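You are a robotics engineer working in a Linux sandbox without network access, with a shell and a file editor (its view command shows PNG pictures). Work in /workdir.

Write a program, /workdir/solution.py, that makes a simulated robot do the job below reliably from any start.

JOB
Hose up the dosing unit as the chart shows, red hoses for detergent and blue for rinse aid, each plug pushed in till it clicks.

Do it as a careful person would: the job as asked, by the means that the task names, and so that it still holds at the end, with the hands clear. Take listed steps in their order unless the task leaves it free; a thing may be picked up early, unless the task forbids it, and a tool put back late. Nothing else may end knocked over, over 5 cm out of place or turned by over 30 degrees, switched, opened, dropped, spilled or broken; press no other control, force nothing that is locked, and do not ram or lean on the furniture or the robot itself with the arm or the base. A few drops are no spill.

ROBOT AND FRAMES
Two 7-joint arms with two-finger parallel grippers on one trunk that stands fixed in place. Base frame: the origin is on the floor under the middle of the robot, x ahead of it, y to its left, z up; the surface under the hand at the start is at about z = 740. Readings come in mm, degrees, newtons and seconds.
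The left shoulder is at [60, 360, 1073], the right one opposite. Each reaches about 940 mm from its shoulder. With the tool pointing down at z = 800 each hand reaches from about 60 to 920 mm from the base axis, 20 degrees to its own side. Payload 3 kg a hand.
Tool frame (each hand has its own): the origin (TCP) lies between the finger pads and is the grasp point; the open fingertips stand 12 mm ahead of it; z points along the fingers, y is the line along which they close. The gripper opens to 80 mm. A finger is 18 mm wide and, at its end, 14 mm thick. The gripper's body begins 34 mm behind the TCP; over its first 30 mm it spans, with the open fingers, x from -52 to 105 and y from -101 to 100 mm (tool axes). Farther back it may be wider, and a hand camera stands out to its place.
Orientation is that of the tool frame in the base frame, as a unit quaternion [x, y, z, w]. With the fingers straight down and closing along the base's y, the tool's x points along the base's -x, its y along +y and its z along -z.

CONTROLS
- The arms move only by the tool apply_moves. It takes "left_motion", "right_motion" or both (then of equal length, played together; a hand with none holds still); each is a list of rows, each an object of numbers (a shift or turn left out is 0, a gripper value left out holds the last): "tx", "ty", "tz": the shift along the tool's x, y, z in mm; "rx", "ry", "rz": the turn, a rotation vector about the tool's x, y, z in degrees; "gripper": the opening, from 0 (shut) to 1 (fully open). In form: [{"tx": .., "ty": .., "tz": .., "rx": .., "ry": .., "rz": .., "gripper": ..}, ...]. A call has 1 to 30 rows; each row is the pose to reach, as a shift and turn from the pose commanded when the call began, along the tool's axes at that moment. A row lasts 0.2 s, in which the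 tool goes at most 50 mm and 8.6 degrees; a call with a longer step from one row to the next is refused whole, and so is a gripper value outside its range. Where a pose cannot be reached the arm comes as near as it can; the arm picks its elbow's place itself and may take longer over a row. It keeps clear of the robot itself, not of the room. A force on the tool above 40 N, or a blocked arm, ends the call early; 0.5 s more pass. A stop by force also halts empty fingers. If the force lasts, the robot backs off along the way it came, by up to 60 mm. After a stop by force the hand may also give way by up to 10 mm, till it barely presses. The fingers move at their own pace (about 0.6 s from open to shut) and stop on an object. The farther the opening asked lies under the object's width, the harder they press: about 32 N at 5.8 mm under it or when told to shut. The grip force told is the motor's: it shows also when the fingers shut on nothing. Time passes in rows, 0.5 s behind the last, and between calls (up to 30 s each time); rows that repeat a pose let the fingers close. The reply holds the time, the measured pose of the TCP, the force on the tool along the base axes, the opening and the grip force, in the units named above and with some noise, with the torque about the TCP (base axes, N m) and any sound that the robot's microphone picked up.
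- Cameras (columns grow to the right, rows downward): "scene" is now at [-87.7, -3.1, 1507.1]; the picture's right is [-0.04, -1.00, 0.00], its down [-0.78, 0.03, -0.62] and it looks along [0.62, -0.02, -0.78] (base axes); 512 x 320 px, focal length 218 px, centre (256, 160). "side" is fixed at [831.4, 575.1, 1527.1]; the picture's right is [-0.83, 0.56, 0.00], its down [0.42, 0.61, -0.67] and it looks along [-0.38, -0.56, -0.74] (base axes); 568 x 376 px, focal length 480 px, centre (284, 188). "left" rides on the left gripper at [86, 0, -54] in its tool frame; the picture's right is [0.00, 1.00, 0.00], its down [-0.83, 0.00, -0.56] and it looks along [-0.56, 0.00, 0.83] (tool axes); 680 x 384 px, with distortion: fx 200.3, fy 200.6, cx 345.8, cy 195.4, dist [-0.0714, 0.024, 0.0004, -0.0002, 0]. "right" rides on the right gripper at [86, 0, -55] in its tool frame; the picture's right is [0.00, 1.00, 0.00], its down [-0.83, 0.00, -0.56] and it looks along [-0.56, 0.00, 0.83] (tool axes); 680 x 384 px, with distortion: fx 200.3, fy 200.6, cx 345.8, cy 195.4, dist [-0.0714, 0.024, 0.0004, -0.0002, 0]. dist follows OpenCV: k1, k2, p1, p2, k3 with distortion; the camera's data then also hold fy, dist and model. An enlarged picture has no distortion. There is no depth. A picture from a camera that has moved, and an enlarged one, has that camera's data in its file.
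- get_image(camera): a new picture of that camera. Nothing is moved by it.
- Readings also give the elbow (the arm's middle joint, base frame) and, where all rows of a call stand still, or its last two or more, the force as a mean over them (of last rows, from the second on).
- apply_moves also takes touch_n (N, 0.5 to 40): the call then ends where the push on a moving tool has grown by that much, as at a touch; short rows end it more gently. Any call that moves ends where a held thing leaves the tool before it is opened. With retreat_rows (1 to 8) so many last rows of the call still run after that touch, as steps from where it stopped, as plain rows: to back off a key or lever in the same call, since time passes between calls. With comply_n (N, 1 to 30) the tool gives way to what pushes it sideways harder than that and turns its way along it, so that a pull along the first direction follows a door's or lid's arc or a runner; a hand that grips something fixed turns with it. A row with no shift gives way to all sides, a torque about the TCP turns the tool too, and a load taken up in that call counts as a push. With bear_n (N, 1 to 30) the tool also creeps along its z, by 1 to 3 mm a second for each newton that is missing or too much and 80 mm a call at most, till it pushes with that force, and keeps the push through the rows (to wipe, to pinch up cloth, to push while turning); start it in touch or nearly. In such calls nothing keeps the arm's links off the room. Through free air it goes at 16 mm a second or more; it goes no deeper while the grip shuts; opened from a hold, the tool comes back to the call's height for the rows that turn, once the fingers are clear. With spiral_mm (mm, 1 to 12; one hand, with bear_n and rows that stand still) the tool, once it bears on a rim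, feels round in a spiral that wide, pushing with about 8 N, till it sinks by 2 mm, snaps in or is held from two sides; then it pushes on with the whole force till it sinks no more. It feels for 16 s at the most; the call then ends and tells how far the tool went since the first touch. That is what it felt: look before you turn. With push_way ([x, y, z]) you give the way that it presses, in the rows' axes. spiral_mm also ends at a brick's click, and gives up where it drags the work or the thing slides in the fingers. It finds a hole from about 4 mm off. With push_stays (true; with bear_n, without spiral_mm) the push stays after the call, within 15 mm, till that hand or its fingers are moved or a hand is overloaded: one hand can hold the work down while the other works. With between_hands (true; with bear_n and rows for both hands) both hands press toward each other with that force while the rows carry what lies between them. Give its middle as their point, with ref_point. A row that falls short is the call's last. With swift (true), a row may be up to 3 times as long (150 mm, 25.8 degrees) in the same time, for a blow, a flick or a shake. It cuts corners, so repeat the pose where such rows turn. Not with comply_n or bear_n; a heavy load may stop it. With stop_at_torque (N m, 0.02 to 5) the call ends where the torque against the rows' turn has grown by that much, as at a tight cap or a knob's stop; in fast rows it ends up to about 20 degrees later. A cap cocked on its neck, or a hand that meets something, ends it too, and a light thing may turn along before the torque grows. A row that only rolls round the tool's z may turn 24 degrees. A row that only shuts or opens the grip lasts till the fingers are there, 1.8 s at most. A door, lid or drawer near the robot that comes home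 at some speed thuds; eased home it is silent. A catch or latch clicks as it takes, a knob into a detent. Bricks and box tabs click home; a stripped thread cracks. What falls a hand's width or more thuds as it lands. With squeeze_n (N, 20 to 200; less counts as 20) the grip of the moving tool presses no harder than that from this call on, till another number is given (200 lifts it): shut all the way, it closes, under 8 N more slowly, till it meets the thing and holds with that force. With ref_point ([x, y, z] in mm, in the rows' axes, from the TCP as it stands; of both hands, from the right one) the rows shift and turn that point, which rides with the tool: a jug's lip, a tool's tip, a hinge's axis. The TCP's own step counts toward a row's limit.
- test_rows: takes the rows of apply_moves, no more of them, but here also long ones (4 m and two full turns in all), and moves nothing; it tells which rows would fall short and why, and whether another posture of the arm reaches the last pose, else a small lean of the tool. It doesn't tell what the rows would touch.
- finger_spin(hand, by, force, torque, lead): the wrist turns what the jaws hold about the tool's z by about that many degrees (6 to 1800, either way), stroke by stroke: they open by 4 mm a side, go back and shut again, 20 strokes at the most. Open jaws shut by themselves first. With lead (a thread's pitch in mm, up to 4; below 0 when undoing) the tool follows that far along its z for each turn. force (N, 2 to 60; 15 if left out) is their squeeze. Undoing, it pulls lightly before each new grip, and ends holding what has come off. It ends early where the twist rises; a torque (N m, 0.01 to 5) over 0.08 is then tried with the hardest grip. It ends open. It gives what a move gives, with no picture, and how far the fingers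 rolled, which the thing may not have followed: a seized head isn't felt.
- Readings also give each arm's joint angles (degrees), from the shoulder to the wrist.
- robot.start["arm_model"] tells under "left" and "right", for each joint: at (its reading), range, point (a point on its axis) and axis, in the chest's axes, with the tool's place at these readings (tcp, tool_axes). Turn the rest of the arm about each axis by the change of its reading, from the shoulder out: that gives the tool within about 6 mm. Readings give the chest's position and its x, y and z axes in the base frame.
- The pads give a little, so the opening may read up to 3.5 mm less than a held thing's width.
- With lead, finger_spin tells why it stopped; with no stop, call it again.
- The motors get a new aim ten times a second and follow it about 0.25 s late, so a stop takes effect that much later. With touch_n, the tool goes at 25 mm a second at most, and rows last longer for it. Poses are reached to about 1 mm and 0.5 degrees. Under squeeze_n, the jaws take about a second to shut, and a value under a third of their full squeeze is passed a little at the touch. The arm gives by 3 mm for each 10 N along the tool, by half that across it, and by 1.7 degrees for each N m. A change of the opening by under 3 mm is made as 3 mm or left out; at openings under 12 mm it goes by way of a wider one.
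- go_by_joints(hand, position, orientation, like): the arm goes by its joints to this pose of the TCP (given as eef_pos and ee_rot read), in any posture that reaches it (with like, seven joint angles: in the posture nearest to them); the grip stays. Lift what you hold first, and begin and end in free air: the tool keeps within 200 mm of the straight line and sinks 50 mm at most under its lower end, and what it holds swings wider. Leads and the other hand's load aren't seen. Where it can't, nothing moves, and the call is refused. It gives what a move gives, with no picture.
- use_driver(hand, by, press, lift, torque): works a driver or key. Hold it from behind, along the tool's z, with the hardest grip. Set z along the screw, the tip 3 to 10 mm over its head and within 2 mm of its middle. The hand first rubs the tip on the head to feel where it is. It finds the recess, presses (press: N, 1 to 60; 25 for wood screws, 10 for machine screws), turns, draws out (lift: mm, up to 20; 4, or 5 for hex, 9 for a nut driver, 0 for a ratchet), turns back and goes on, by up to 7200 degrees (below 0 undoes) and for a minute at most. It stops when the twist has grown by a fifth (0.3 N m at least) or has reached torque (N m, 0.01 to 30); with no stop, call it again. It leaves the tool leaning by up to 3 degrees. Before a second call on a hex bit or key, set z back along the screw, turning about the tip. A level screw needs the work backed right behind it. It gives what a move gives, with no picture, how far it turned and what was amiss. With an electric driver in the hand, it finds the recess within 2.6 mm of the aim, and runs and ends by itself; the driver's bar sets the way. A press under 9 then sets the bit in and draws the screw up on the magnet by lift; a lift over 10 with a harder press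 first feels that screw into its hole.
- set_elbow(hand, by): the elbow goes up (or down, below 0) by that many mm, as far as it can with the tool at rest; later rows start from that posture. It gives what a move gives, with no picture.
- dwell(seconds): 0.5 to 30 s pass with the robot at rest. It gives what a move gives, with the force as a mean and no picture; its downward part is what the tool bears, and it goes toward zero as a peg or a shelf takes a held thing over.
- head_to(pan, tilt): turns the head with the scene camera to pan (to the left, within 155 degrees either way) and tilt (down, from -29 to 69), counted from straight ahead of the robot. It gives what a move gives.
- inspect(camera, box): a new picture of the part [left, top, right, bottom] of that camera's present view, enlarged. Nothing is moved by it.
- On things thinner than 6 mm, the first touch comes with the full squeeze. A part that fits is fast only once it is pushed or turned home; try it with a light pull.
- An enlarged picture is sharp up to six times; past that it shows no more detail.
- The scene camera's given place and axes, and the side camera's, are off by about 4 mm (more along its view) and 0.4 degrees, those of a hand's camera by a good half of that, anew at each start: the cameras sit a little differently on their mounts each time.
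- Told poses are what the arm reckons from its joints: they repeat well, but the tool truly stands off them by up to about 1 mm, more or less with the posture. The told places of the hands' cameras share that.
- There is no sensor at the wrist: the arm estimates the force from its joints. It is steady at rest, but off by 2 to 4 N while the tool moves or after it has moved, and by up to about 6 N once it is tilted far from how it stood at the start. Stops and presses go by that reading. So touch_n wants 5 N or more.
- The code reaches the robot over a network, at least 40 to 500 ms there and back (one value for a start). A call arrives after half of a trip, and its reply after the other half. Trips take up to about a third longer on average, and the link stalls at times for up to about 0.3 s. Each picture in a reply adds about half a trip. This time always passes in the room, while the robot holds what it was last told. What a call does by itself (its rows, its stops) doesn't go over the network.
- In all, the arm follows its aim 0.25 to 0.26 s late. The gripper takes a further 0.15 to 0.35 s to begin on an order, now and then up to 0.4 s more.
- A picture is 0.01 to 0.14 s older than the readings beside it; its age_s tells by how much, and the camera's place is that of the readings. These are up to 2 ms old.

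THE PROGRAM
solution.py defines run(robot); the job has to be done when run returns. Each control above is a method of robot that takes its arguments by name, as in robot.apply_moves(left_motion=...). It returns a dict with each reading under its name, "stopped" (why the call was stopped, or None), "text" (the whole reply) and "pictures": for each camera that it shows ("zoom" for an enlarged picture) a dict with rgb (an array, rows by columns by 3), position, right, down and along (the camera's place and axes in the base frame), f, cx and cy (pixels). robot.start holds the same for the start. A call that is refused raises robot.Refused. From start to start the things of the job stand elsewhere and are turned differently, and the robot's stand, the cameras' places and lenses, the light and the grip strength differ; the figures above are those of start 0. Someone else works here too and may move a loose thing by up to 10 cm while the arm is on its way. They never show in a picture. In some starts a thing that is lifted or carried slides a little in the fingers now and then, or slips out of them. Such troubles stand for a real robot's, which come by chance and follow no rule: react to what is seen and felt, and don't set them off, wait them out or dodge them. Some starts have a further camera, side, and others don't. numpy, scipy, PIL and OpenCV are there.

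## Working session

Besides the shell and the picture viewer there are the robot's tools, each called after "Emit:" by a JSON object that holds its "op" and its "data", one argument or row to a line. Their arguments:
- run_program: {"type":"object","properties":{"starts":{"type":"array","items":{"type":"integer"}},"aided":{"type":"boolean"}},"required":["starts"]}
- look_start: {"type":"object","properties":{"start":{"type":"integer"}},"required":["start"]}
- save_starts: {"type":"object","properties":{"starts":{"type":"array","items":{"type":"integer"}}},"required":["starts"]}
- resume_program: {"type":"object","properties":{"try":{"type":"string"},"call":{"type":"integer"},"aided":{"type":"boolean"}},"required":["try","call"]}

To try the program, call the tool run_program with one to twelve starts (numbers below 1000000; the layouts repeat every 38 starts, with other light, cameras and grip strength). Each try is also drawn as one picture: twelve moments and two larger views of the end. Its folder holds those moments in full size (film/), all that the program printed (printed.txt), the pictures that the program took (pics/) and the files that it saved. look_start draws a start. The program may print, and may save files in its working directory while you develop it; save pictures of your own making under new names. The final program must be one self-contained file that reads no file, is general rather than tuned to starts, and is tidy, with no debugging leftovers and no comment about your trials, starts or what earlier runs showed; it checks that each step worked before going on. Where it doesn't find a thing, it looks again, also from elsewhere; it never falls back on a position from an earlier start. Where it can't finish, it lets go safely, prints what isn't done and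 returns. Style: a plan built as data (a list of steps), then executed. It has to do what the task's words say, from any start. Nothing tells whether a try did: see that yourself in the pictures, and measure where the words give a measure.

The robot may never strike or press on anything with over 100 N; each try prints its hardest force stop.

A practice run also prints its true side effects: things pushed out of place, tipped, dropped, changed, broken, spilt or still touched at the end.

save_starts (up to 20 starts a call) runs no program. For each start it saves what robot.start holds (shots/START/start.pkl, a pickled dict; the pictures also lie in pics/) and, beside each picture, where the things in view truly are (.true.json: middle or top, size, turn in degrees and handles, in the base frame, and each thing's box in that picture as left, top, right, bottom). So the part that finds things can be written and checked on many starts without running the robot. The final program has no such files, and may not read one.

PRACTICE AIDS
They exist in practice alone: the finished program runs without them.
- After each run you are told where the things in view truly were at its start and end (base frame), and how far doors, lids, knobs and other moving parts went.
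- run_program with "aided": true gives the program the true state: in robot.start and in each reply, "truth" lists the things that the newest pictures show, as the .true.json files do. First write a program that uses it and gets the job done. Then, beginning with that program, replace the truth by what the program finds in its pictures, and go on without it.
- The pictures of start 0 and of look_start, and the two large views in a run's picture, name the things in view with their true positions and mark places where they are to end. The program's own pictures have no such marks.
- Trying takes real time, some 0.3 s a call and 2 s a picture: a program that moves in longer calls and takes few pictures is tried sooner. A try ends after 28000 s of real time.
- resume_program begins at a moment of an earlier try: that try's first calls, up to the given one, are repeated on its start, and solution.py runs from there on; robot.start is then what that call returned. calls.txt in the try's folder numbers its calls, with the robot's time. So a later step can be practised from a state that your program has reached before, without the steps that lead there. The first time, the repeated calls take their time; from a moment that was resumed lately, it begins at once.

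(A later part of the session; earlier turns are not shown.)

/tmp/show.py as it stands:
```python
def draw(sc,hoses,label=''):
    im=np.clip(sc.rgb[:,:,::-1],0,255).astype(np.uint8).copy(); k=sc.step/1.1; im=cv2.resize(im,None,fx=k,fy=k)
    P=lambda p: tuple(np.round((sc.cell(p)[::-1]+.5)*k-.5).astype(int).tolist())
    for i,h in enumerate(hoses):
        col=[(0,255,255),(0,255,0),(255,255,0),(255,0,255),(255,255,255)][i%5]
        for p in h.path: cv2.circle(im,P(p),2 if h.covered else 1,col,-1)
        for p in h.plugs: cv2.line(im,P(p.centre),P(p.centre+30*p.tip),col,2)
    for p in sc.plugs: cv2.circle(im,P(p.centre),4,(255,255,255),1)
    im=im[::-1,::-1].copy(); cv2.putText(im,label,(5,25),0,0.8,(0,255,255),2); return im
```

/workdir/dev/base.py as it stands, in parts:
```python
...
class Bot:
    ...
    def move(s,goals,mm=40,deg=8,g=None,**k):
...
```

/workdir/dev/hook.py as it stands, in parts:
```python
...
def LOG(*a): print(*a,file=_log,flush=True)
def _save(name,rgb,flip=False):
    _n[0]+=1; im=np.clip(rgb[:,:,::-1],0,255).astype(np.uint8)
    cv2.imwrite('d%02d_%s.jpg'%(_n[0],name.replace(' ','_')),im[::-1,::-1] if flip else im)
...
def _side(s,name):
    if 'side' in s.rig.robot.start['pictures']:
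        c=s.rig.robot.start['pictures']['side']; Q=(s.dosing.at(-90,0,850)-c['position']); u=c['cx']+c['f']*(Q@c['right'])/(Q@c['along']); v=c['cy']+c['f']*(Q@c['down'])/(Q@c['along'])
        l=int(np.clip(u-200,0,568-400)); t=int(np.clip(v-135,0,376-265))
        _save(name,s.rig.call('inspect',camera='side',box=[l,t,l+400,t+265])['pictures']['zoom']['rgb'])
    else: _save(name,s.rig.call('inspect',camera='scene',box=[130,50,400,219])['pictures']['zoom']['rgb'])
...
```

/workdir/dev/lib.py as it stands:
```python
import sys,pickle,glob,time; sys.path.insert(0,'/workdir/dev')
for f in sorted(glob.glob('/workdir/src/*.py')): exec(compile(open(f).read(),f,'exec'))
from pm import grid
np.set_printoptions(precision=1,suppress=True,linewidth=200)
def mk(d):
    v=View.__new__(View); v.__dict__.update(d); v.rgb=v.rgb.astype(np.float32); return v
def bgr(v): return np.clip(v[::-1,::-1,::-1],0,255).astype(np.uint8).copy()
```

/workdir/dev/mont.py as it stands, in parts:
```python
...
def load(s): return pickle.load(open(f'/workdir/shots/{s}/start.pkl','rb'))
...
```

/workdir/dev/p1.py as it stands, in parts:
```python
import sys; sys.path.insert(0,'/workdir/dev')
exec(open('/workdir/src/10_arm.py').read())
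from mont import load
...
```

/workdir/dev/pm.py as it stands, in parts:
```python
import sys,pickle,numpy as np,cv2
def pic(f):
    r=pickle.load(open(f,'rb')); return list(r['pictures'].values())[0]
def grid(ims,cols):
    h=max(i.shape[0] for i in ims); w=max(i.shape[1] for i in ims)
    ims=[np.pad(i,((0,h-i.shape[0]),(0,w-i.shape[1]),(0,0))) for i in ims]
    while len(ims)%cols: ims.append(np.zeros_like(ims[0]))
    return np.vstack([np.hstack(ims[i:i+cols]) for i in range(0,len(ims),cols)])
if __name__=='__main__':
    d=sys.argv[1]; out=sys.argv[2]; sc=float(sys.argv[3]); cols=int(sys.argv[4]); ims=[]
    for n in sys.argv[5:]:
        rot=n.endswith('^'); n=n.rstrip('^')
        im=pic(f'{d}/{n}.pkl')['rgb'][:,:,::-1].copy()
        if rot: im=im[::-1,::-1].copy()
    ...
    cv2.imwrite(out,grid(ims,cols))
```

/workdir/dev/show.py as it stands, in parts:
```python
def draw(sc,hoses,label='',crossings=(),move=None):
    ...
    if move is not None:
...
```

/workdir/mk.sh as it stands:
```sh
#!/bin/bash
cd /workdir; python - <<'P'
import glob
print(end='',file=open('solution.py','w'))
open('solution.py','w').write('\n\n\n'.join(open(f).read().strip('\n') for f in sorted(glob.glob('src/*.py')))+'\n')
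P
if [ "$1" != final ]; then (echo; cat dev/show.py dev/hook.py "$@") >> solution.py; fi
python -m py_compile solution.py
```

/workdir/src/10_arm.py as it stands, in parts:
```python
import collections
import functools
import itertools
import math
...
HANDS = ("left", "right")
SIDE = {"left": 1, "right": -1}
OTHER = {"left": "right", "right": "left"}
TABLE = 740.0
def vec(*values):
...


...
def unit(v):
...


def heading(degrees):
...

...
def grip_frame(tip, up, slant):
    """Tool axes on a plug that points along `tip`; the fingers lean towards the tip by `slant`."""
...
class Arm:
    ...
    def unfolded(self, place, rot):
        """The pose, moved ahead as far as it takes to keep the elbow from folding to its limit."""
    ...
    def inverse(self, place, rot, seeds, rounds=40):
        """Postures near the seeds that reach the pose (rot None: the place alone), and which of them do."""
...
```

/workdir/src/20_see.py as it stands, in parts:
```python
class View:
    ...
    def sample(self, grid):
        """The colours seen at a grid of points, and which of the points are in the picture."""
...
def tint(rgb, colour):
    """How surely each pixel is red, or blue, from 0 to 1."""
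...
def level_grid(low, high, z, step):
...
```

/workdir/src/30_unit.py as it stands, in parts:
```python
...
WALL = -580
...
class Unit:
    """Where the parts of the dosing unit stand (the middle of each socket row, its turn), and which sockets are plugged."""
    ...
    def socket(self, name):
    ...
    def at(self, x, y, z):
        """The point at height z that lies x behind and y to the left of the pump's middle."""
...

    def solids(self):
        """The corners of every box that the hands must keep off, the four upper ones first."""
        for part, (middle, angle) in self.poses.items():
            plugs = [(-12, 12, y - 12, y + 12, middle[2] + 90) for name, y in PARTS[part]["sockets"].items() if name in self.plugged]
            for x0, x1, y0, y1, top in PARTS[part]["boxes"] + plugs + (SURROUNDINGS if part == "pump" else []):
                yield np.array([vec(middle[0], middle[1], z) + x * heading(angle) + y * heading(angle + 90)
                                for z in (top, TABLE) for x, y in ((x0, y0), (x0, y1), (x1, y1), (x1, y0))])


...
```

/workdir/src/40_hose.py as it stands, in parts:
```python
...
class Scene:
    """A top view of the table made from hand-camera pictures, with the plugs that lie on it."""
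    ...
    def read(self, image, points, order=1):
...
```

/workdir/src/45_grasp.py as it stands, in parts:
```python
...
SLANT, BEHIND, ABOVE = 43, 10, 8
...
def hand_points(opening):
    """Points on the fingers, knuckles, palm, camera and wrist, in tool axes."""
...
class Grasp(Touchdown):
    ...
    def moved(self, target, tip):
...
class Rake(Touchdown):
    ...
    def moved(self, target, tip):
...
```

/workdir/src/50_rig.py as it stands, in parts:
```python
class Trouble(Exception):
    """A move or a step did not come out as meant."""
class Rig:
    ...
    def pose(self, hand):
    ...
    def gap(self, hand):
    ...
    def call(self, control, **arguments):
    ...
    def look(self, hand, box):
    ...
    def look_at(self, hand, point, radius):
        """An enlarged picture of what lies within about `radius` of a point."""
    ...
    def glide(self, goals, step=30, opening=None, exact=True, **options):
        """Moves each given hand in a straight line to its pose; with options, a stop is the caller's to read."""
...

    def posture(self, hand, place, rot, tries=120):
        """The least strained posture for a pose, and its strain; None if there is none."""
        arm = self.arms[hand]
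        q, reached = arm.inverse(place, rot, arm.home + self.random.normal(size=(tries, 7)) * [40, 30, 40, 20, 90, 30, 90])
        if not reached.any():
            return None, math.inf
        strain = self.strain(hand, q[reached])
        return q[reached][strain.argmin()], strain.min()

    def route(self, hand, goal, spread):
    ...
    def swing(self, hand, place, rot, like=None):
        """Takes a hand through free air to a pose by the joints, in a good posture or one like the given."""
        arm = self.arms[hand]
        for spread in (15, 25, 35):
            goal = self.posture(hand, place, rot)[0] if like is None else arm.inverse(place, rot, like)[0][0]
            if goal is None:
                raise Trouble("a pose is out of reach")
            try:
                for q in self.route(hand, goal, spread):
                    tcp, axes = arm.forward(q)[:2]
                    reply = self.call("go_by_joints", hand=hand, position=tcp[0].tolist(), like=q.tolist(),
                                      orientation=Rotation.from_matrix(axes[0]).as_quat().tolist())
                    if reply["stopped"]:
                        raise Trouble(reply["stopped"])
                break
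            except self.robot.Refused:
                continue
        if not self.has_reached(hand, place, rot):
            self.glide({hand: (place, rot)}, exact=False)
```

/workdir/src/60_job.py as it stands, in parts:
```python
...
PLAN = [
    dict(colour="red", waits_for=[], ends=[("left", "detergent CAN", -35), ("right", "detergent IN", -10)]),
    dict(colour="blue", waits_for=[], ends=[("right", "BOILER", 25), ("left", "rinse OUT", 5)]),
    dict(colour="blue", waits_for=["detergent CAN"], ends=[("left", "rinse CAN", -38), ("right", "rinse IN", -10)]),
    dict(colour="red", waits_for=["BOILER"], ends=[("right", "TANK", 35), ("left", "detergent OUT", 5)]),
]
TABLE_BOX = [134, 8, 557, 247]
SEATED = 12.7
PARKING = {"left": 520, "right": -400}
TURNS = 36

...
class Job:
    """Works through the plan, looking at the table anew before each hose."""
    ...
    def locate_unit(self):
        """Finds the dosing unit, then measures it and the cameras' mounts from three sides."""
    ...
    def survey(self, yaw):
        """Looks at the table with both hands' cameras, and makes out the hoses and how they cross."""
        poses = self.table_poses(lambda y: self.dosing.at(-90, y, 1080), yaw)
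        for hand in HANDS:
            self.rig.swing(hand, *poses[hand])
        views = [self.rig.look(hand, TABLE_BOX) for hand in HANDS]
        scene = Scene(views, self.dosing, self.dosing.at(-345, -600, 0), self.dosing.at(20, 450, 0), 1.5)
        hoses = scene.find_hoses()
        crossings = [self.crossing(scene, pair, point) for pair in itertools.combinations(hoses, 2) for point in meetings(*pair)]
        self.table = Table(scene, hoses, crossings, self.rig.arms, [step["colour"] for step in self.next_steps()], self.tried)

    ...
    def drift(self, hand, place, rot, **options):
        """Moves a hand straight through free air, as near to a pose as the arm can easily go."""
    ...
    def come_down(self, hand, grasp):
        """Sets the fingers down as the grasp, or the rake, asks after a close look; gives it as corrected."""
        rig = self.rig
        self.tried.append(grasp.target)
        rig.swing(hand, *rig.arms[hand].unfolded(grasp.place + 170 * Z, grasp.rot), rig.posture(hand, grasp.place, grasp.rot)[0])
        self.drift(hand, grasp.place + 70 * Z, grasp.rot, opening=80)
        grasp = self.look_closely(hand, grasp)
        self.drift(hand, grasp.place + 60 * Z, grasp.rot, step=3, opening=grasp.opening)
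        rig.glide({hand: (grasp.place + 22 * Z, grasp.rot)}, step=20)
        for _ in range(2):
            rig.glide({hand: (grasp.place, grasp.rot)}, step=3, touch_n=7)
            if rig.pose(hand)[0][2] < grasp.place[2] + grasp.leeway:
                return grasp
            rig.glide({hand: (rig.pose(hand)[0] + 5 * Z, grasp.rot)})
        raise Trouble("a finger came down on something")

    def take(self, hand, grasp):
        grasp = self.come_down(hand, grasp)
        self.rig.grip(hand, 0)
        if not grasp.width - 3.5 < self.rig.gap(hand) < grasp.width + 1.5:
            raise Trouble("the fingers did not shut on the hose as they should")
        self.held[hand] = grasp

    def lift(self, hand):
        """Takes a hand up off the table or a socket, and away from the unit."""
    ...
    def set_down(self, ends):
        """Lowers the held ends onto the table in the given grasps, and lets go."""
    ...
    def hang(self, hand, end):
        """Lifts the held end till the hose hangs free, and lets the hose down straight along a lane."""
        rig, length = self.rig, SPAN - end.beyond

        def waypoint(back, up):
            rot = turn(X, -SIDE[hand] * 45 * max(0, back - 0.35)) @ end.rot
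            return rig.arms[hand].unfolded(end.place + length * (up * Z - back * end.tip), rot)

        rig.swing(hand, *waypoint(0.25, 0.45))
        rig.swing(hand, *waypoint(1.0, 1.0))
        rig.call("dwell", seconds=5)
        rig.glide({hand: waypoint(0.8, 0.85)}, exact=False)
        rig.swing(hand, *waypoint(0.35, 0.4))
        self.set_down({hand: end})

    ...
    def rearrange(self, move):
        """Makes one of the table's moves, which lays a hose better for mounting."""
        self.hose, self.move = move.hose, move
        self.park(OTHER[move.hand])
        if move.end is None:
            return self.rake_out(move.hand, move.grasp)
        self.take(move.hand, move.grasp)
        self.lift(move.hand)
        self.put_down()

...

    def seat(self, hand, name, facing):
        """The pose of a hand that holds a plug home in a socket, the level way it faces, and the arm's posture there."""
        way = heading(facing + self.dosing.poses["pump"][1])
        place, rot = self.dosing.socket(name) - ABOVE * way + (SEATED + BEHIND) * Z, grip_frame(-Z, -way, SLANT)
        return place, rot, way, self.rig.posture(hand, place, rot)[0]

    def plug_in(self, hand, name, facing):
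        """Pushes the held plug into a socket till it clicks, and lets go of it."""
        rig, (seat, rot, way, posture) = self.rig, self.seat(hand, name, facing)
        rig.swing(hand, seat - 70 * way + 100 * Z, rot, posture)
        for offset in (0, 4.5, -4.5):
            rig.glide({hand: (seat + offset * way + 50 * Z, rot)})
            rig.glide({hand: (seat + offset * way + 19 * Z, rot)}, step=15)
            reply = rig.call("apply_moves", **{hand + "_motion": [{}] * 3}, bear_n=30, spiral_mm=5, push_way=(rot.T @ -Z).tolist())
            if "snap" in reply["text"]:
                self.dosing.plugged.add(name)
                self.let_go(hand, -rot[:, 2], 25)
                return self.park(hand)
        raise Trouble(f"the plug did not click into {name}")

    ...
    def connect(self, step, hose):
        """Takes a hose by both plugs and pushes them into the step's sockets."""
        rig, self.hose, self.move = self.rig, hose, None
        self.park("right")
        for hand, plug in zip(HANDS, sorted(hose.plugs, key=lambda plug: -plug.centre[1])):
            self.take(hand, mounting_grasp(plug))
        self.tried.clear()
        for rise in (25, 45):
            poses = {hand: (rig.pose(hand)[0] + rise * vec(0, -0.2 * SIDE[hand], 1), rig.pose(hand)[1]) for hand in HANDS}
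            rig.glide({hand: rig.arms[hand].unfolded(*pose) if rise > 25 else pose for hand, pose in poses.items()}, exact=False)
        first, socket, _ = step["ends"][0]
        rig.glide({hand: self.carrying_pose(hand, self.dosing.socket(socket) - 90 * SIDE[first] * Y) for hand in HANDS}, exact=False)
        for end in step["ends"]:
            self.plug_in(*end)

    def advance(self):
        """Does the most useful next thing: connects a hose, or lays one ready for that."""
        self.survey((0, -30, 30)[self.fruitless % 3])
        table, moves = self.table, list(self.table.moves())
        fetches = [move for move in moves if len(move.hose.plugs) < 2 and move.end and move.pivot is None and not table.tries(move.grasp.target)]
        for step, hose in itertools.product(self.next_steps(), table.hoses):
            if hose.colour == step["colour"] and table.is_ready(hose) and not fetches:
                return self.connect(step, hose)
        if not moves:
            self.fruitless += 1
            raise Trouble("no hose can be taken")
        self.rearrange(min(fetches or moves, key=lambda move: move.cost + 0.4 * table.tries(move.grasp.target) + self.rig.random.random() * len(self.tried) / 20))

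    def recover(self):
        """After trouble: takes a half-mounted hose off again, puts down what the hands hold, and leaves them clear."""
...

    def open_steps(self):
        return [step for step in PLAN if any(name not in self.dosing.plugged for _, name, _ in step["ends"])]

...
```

```bash
cd /workdir && cat > dev/e1.py <<'E'
import sys; sys.path.insert(0,'dev'); from sub import sub
sub('src/10_arm.py',("import collections\n","import collections\nimport contextlib\n"))
sub('src/30_unit.py',('''    def solids(self):''','''    def looks_empty(self, name, views):
        """Whether the pictures show a socket's mouth with no plug's body over it."""
        middle = self.socket(name)
        seen = [view.sample(level_grid(middle - 2.5, middle + 2.6, middle[2], 1)) for view in views]
        return max((np.maximum(tint(rgb, "red"), tint(rgb, "blue")).mean() for rgb, inside in seen if inside.all()), default=1) < 0.6

    def solids(self):'''))
sub('src/50_rig.py',('''    def posture(self, hand, place, rot, tries=120):
        """The least strained posture for a pose, and its strain; None if there is none."""
        arm = self.arms[hand]
        q, reached = arm.inverse(place, rot, arm.home + self.random.normal(size=(tries, 7)) * [40, 30, 40, 20, 90, 30, 90])
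        if not reached.any():
            return None, math.inf
        strain = self.strain(hand, q[reached])
        return q[reached][strain.argmin()], strain.min()
''','''    def posture(self, hand, place, rot, like=None):
        """The least strained posture for a pose, near a given one if asked; None if there is none."""
        arm, scatter = self.arms[hand], self.random.normal(size=(120, 7)) * [40, 30, 40, 20, 90, 30, 90]
        q, reached = arm.inverse(place, rot, arm.home + scatter if like is None else like + scatter * np.linspace(0, 0.7, 120)[:, None])
        if not reached.any():
            return None
        q = q[reached]
        return q[(self.strain(hand, q) + (0 if like is None else ((q - like) ** 2).sum(1) / 1000)).argmin()]
'''),('''            goal = self.posture(hand, place, rot)[0] if like is None else arm.inverse(place, rot, like)[0][0]
''','''            goal = self.posture(hand, place, rot, like)
'''))
sub('src/60_job.py',
("TURNS = 36","TURNS = 40"),
('''        views = [self.rig.look(hand, TABLE_BOX) for hand in HANDS]
        scene = Scene(''','''        views = [self.rig.look(hand, TABLE_BOX) for hand in HANDS]
        if loose := {name for name in self.dosing.plugged if self.dosing.looks_empty(name, views)}:
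            self.dosing.plugged -= loose
            raise Trouble(f"no plug is seen in {' and '.join(loose)}")
        scene = Scene('''),
('''rig.posture(hand, grasp.place, grasp.rot)[0])
        self.drift(hand, grasp.place + 70 * Z, grasp.rot, opening=80)
''','''rig.posture(hand, grasp.place, grasp.rot))
        # A hand that has to look from aside also draws back, or a finger would hide the plug.
        aside = rig.arms[hand].unfolded(grasp.place + 70 * Z, grasp.rot)[0][0] - grasp.place[0]
        back = min(aside, max(0, 60 * grasp.rot[2, 0])) * unit(grasp.rot[:, 0] * (1, 1, 0))
        self.drift(hand, grasp.place + 70 * Z - back, grasp.rot, opening=80)
'''),
('''    def take(self, hand, grasp):
        grasp = self.come_down(hand, grasp)
        self.rig.grip(hand, 0)
        if not grasp.width - 3.5 < self.rig.gap(hand) < grasp.width + 1.5:''','''    def take(self, hand, grasp, slack=1.5):
        grasp = self.come_down(hand, grasp)
        self.rig.grip(hand, 0)
        if not grasp.width - 3.5 < self.rig.gap(hand) < grasp.width + slack:'''),
("        self.take(move.hand, move.grasp)\n","        self.take(move.hand, move.grasp, slack=0.29 * move.grasp.width)\n"),
('''        rig.swing(hand, *waypoint(0.25, 0.45))
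        rig.swing(hand, *waypoint(1.0, 1.0))
        rig.call("dwell", seconds=5)
        rig.glide({hand: waypoint(0.8, 0.85)}, exact=False)
''','''        reach = next((back for back in (1.0, 0.85, 0.7) if rig.posture(hand, *waypoint(back, 1.03)) is not None), 0.55)
        rig.swing(hand, *waypoint(0.25, 0.45))
        rig.swing(hand, *waypoint(reach, 1.0))
        rig.call("dwell", seconds=5)
        rig.glide({hand: waypoint(0.8 * reach, 0.85)}, exact=False)
'''),
('''    def seat(self, hand, name, facing):
        """The pose of a hand that holds a plug home in a socket, the level way it faces, and the arm's posture there."""
        way = heading(facing + self.dosing.poses["pump"][1])
        place, rot = self.dosing.socket(name) - ABOVE * way + (SEATED + BEHIND) * Z, grip_frame(-Z, -way, SLANT)
        return place, rot, way, self.rig.posture(hand, place, rot)[0]
''','''    def check_grip(self, hand):
        """How the plug sits in the fingers, provided that it can be mounted so."""
        grip = measure_grip(self.rig.look(hand, GRIP_BOX), self.rig.pose(hand)[0], self.held[hand].colour)
        if grip is None or not ((grip > (32, 3, -2)) & (grip < (65, 17, 14))).all():
            raise Trouble("a plug has shifted in the fingers")
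        return grip

    def seat(self, name, facing, grip):
        """The pose of a hand that holds a plug home in a socket with this grip, and the level way it faces."""
        way, (slant, behind, above) = heading(facing + self.dosing.poses["pump"][1]), grip
        return self.dosing.socket(name) - above * way + (SEATED + behind) * Z, grip_frame(-Z, -way, slant), way
'''),
('''        rig, (seat, rot, way, posture) = self.rig, self.seat(hand, name, facing)
        rig.swing(hand, seat - 70 * way + 100 * Z, rot, posture)
        for offset in (0, 4.5, -4.5):
            rig.glide({hand: (seat + offset * way + 50 * Z, rot)})
            rig.glide({hand: (seat + offset * way + 19 * Z, rot)}, step=15)
''','''        rig, (seat, rot, way) = self.rig, self.seat(name, facing, self.check_grip(hand))
        rig.swing(hand, seat - 70 * way + 100 * Z, rot, rig.posture(hand, seat, rot))
        for lean in (0, 0, 3, -3):
            rig.glide({hand: (seat + 50 * Z, rot)})
            seat, rot, _ = self.seat(name, facing, self.check_grip(hand) + (lean, 0, 0))
            rig.glide({hand: (seat + 19 * Z, rot)}, step=15)
'''),
('''        rig, (seat, rot, way, posture) = self.rig, self.seat(hand, name, facing)
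        rig.swing(hand, seat - 90 * rot[:, 2], rot, posture)
''','''        rig, (seat, rot, way) = self.rig, self.seat(name, facing, USUAL_GRIP)
        rig.swing(hand, seat - 90 * rot[:, 2], rot, rig.posture(hand, seat, rot))
'''),
('''        for end in step["ends"]:
            self.plug_in(*end)
''','''        self.check_grip(OTHER[first])
        for end in step["ends"]:
            self.plug_in(*end)
'''),
('''        self.survey((0, -30, 30)[self.fruitless % 3])
        table, moves''','''        table, moves'''),
)
s=open('src/60_job.py').read(); i=s.index('    def open_steps(self):')
s=s[:i]+'''    def give_up(self):
        """Lets go of what the hands still hold down at the table, and says what is left undone."""
        for hand in list(self.held):
            with contextlib.suppress(Trouble, self.rig.robot.Refused):
                self.lift(hand)
                spot = vec(self.dosing.at(-170, 0, 0)[0], self.rig.pose(hand)[0][1], 0)
                self.set_down({hand: self.held[hand].moved(spot, SIDE[hand] * Y)})
        for step in self.open_steps():
            print(f"Not done: the {step['colour']} hose between {step['ends'][0][1]} and {step['ends'][1][1]}.")

    def open_steps(self):
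        return [step for step in PLAN if any(name not in self.dosing.plugged for _, name, _ in step["ends"])]

    def next_steps(self):
        return [step for step in self.open_steps() if self.dosing.plugged.issuperset(step["waits_for"])]

    def work(self):
        """Looks and acts in turns till every step of the plan is seen to be done; False if the turns run out."""
        troubled = False
        for _ in range(TURNS):
            try:
                if troubled:
                    self.recover()
                troubled = False
                self.survey((0, -30, 30)[self.fruitless % 3] if self.open_steps() else 0)
                if not self.open_steps():
                    return True
                self.advance()
            except (Trouble, self.rig.robot.Refused) as trouble:
                print(f"Trying anew: {str(trouble).split(';')[0]}.")
                troubled = True
        return False


def run(robot):
    job = Job(robot)
    try:
        job.locate_unit()
    except (Trouble, robot.Refused) as trouble:
        return print(f"No hose is connected: {trouble}.")
    if job.work():
        print("All four hoses have clicked in and are seen in their sockets.")
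    else:
        job.give_up()
'''
open('src/60_job.py','w').write(s)
E
python dev/e1.py && cat > dev/x1.py <<'E'
_cg=Job.check_grip
def _cg2(s,hand):
    try: g=_cg(s,hand)
    except Trouble:
        _save('shift'+hand,s.rig.call('inspect',camera=hand,box=GRIP_BOX)['pictures']['zoom']['rgb']); LOG('   grip bad',_mg[0]); raise
    LOG('   grip',hand,g); return g
Job.check_grip=_cg2
_mg=[0]; _m=measure_grip
def measure_grip(*a): _mg[0]=_m(*a); return _mg[0]
_r=Job.recover
def _rec(s): _side(s,"trouble"); return _r(s)
Job.recover=_rec
_lc=Job.look_closely
def _lc2(s,hand,grasp):
    try: return _lc(s,hand,grasp)
    except Trouble:
        v=s.rig.look_at(hand,grasp.target,60); _save('close',v.rgb); pickle.dump((dict(v.__dict__),s.dosing.poses,grasp.target,grasp.tip,grasp.colour),open('c%02d.pkl'%_n[0],'wb')); raise
Job.look_closely=_lc2
E
./mk.sh dev/x1.py; grep -n "posture(" src/*.py | cut -c1-150
```

```text
src/50_rig.py:87:    def posture(self, hand, place, rot, like=None):
src/50_rig.py:116:            goal = self.posture(hand, place, rot, like)
src/60_job.py:98:        rig.swing(hand, *rig.arms[hand].unfolded(grasp.place + 170 * Z, grasp.rot), rig.posture(hand, grasp.place, grasp.rot))
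src/60_job.py:161:        reach = next((back for back in (1.0, 0.85, 0.7) if rig.posture(hand, *waypoint(back, 1.03)) is not None), 0.55)
src/60_job.py:220:        rig.swing(hand, seat - 70 * way + 100 * Z, rot, rig.posture(hand, seat, rot))
src/60_job.py:235:        rig.swing(hand, seat - 90 * rot[:, 2], rot, rig.posture(hand, seat, rot))
```

```bash
cd /workdir && cat > dev/k6.py <<'E'
exec(open('dev/lib.py').read())
class R:
    start=pickle.load(open('shots/0/start.pkl','rb')); Refused=KeyError
job=Job(R); rig=job.rig
for f in('runs/016_start34/s01.pkl','runs/015_start0/s01.pkl'):
  vs,po,pl=pickle.load(open(f,'rb')); U=job.dosing=Unit(po); rig.wall=U.at(0,WALL,0)[1]; print(po['pump'])
  for st in PLAN:
    for hand,name,facing in st['ends']:
        U.plugged={n for s in PLAN for _,n,_ in s['ends'] if n!=name and name not in s['waits_for']}; out=[]
        for grip in((32,10,11),(36,10,9),(43,10,8),(50,10,6),(57,10,3),(65,10,0)):
            p,rot,way=job.seat(name,facing,grip); P=hand_points(25)@rot.T+p; d=1e9
            for c in U.solids():
                lo,hi=c.min(0),c.max(0); d=min(d,np.linalg.norm(np.maximum(0,np.maximum(lo-P,P-hi)),axis=1).min())
            q=rig.posture(hand,p,rot); out.append('%3.0f/%3.0f/%s'%(d,P[:,2].min()-TABLE,'--' if q is None else '%.1f'%rig.strain(hand,q[None])[0]))
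        print('%14s'%name,*out)
E
python dev/k6.py
```

```text
(array([548.2,  20.7, 824.8]), np.float64(0.09883259755134588))
 detergent CAN   8/ 77/1.6   8/ 84/1.5   7/ 97/1.3   7/110/1.3   7/124/1.2   7/130/1.1
  detergent IN   6/ 40/5.9   8/ 47/5.1   8/ 59/3.6   8/ 73/2.4   2/ 86/1.7   0/ 93/1.2
        BOILER   1/ -0/--   0/  7/--   0/ 19/3.3   0/ 33/2.1   0/ 47/1.6   0/ 53/1.4
     rinse OUT   9/ 40/6.1   8/ 47/4.9   8/ 59/3.3   4/ 73/2.2   0/ 86/1.5   0/ 93/1.1
     rinse CAN   8/ 77/1.2   8/ 84/1.1   7/ 97/1.1   7/110/1.1   7/124/1.1   7/130/1.0
      rinse IN   6/ 40/5.9   2/ 47/4.8   0/ 59/3.2   0/ 73/2.1   0/ 86/1.5   0/ 93/1.0
          TANK   9/ -0/1.7   8/  7/1.6   8/ 19/1.4   8/ 33/1.3   8/ 47/1.2   8/ 53/1.2
 detergent OUT   9/ 40/4.8   8/ 47/4.2   3/ 59/3.1   0/ 73/2.1   0/ 86/1.4   0/ 93/1.0
(array([648.1,  20.3, 825.2]), np.float64(0.0016711640262016601))
 detergent CAN   8/ 77/1.4   7/ 84/1.3   7/ 96/1.2   7/110/1.1   7/124/1.0   7/130/0.7
  detergent IN   7/ 40/5.8   9/ 47/4.7   8/ 60/3.0   8/ 73/2.1   2/ 87/1.7   0/ 93/1.4
        BOILER   1/  0/4.4   0/  7/3.3   0/ 20/2.2   0/ 33/1.7   0/ 47/1.6   0/ 53/0.9
     rinse OUT   9/ 40/6.2   9/ 47/4.7   8/ 60/2.9   4/ 73/1.9   0/ 87/1.4   0/ 93/1.1
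     rinse CAN   8/ 77/1.1   7/ 84/1.1   7/ 96/1.0   7/110/1.0   7/124/0.9   7/130/0.7
      rinse IN   6/ 40/6.3   2/ 47/4.7   0/ 60/2.9   0/ 73/1.9   0/ 87/1.3   0/ 93/1.0
          TANK   9/  0/1.5   9/  7/1.4   8/ 20/1.3   8/ 33/1.3   8/ 47/1.2   8/ 53/1.1
 detergent OUT   9/ 40/3.9   8/ 47/4.3   3/ 60/2.9   0/ 73/1.8   0/ 87/1.2   0/ 93/0.9
```

```bash
cd /workdir && python - <<'E'
import sys; sys.path.insert(0,'dev'); from sub import sub
sub('src/60_job.py',("(grip > (32, 3, -2))","(grip > (37, 3, -2))"),("for lean in (0, 0, 3, -3):","for lean in (0, 0, 2, -2):"))
E
./mk.sh dev/x1.py
```

```text
(no output)
```

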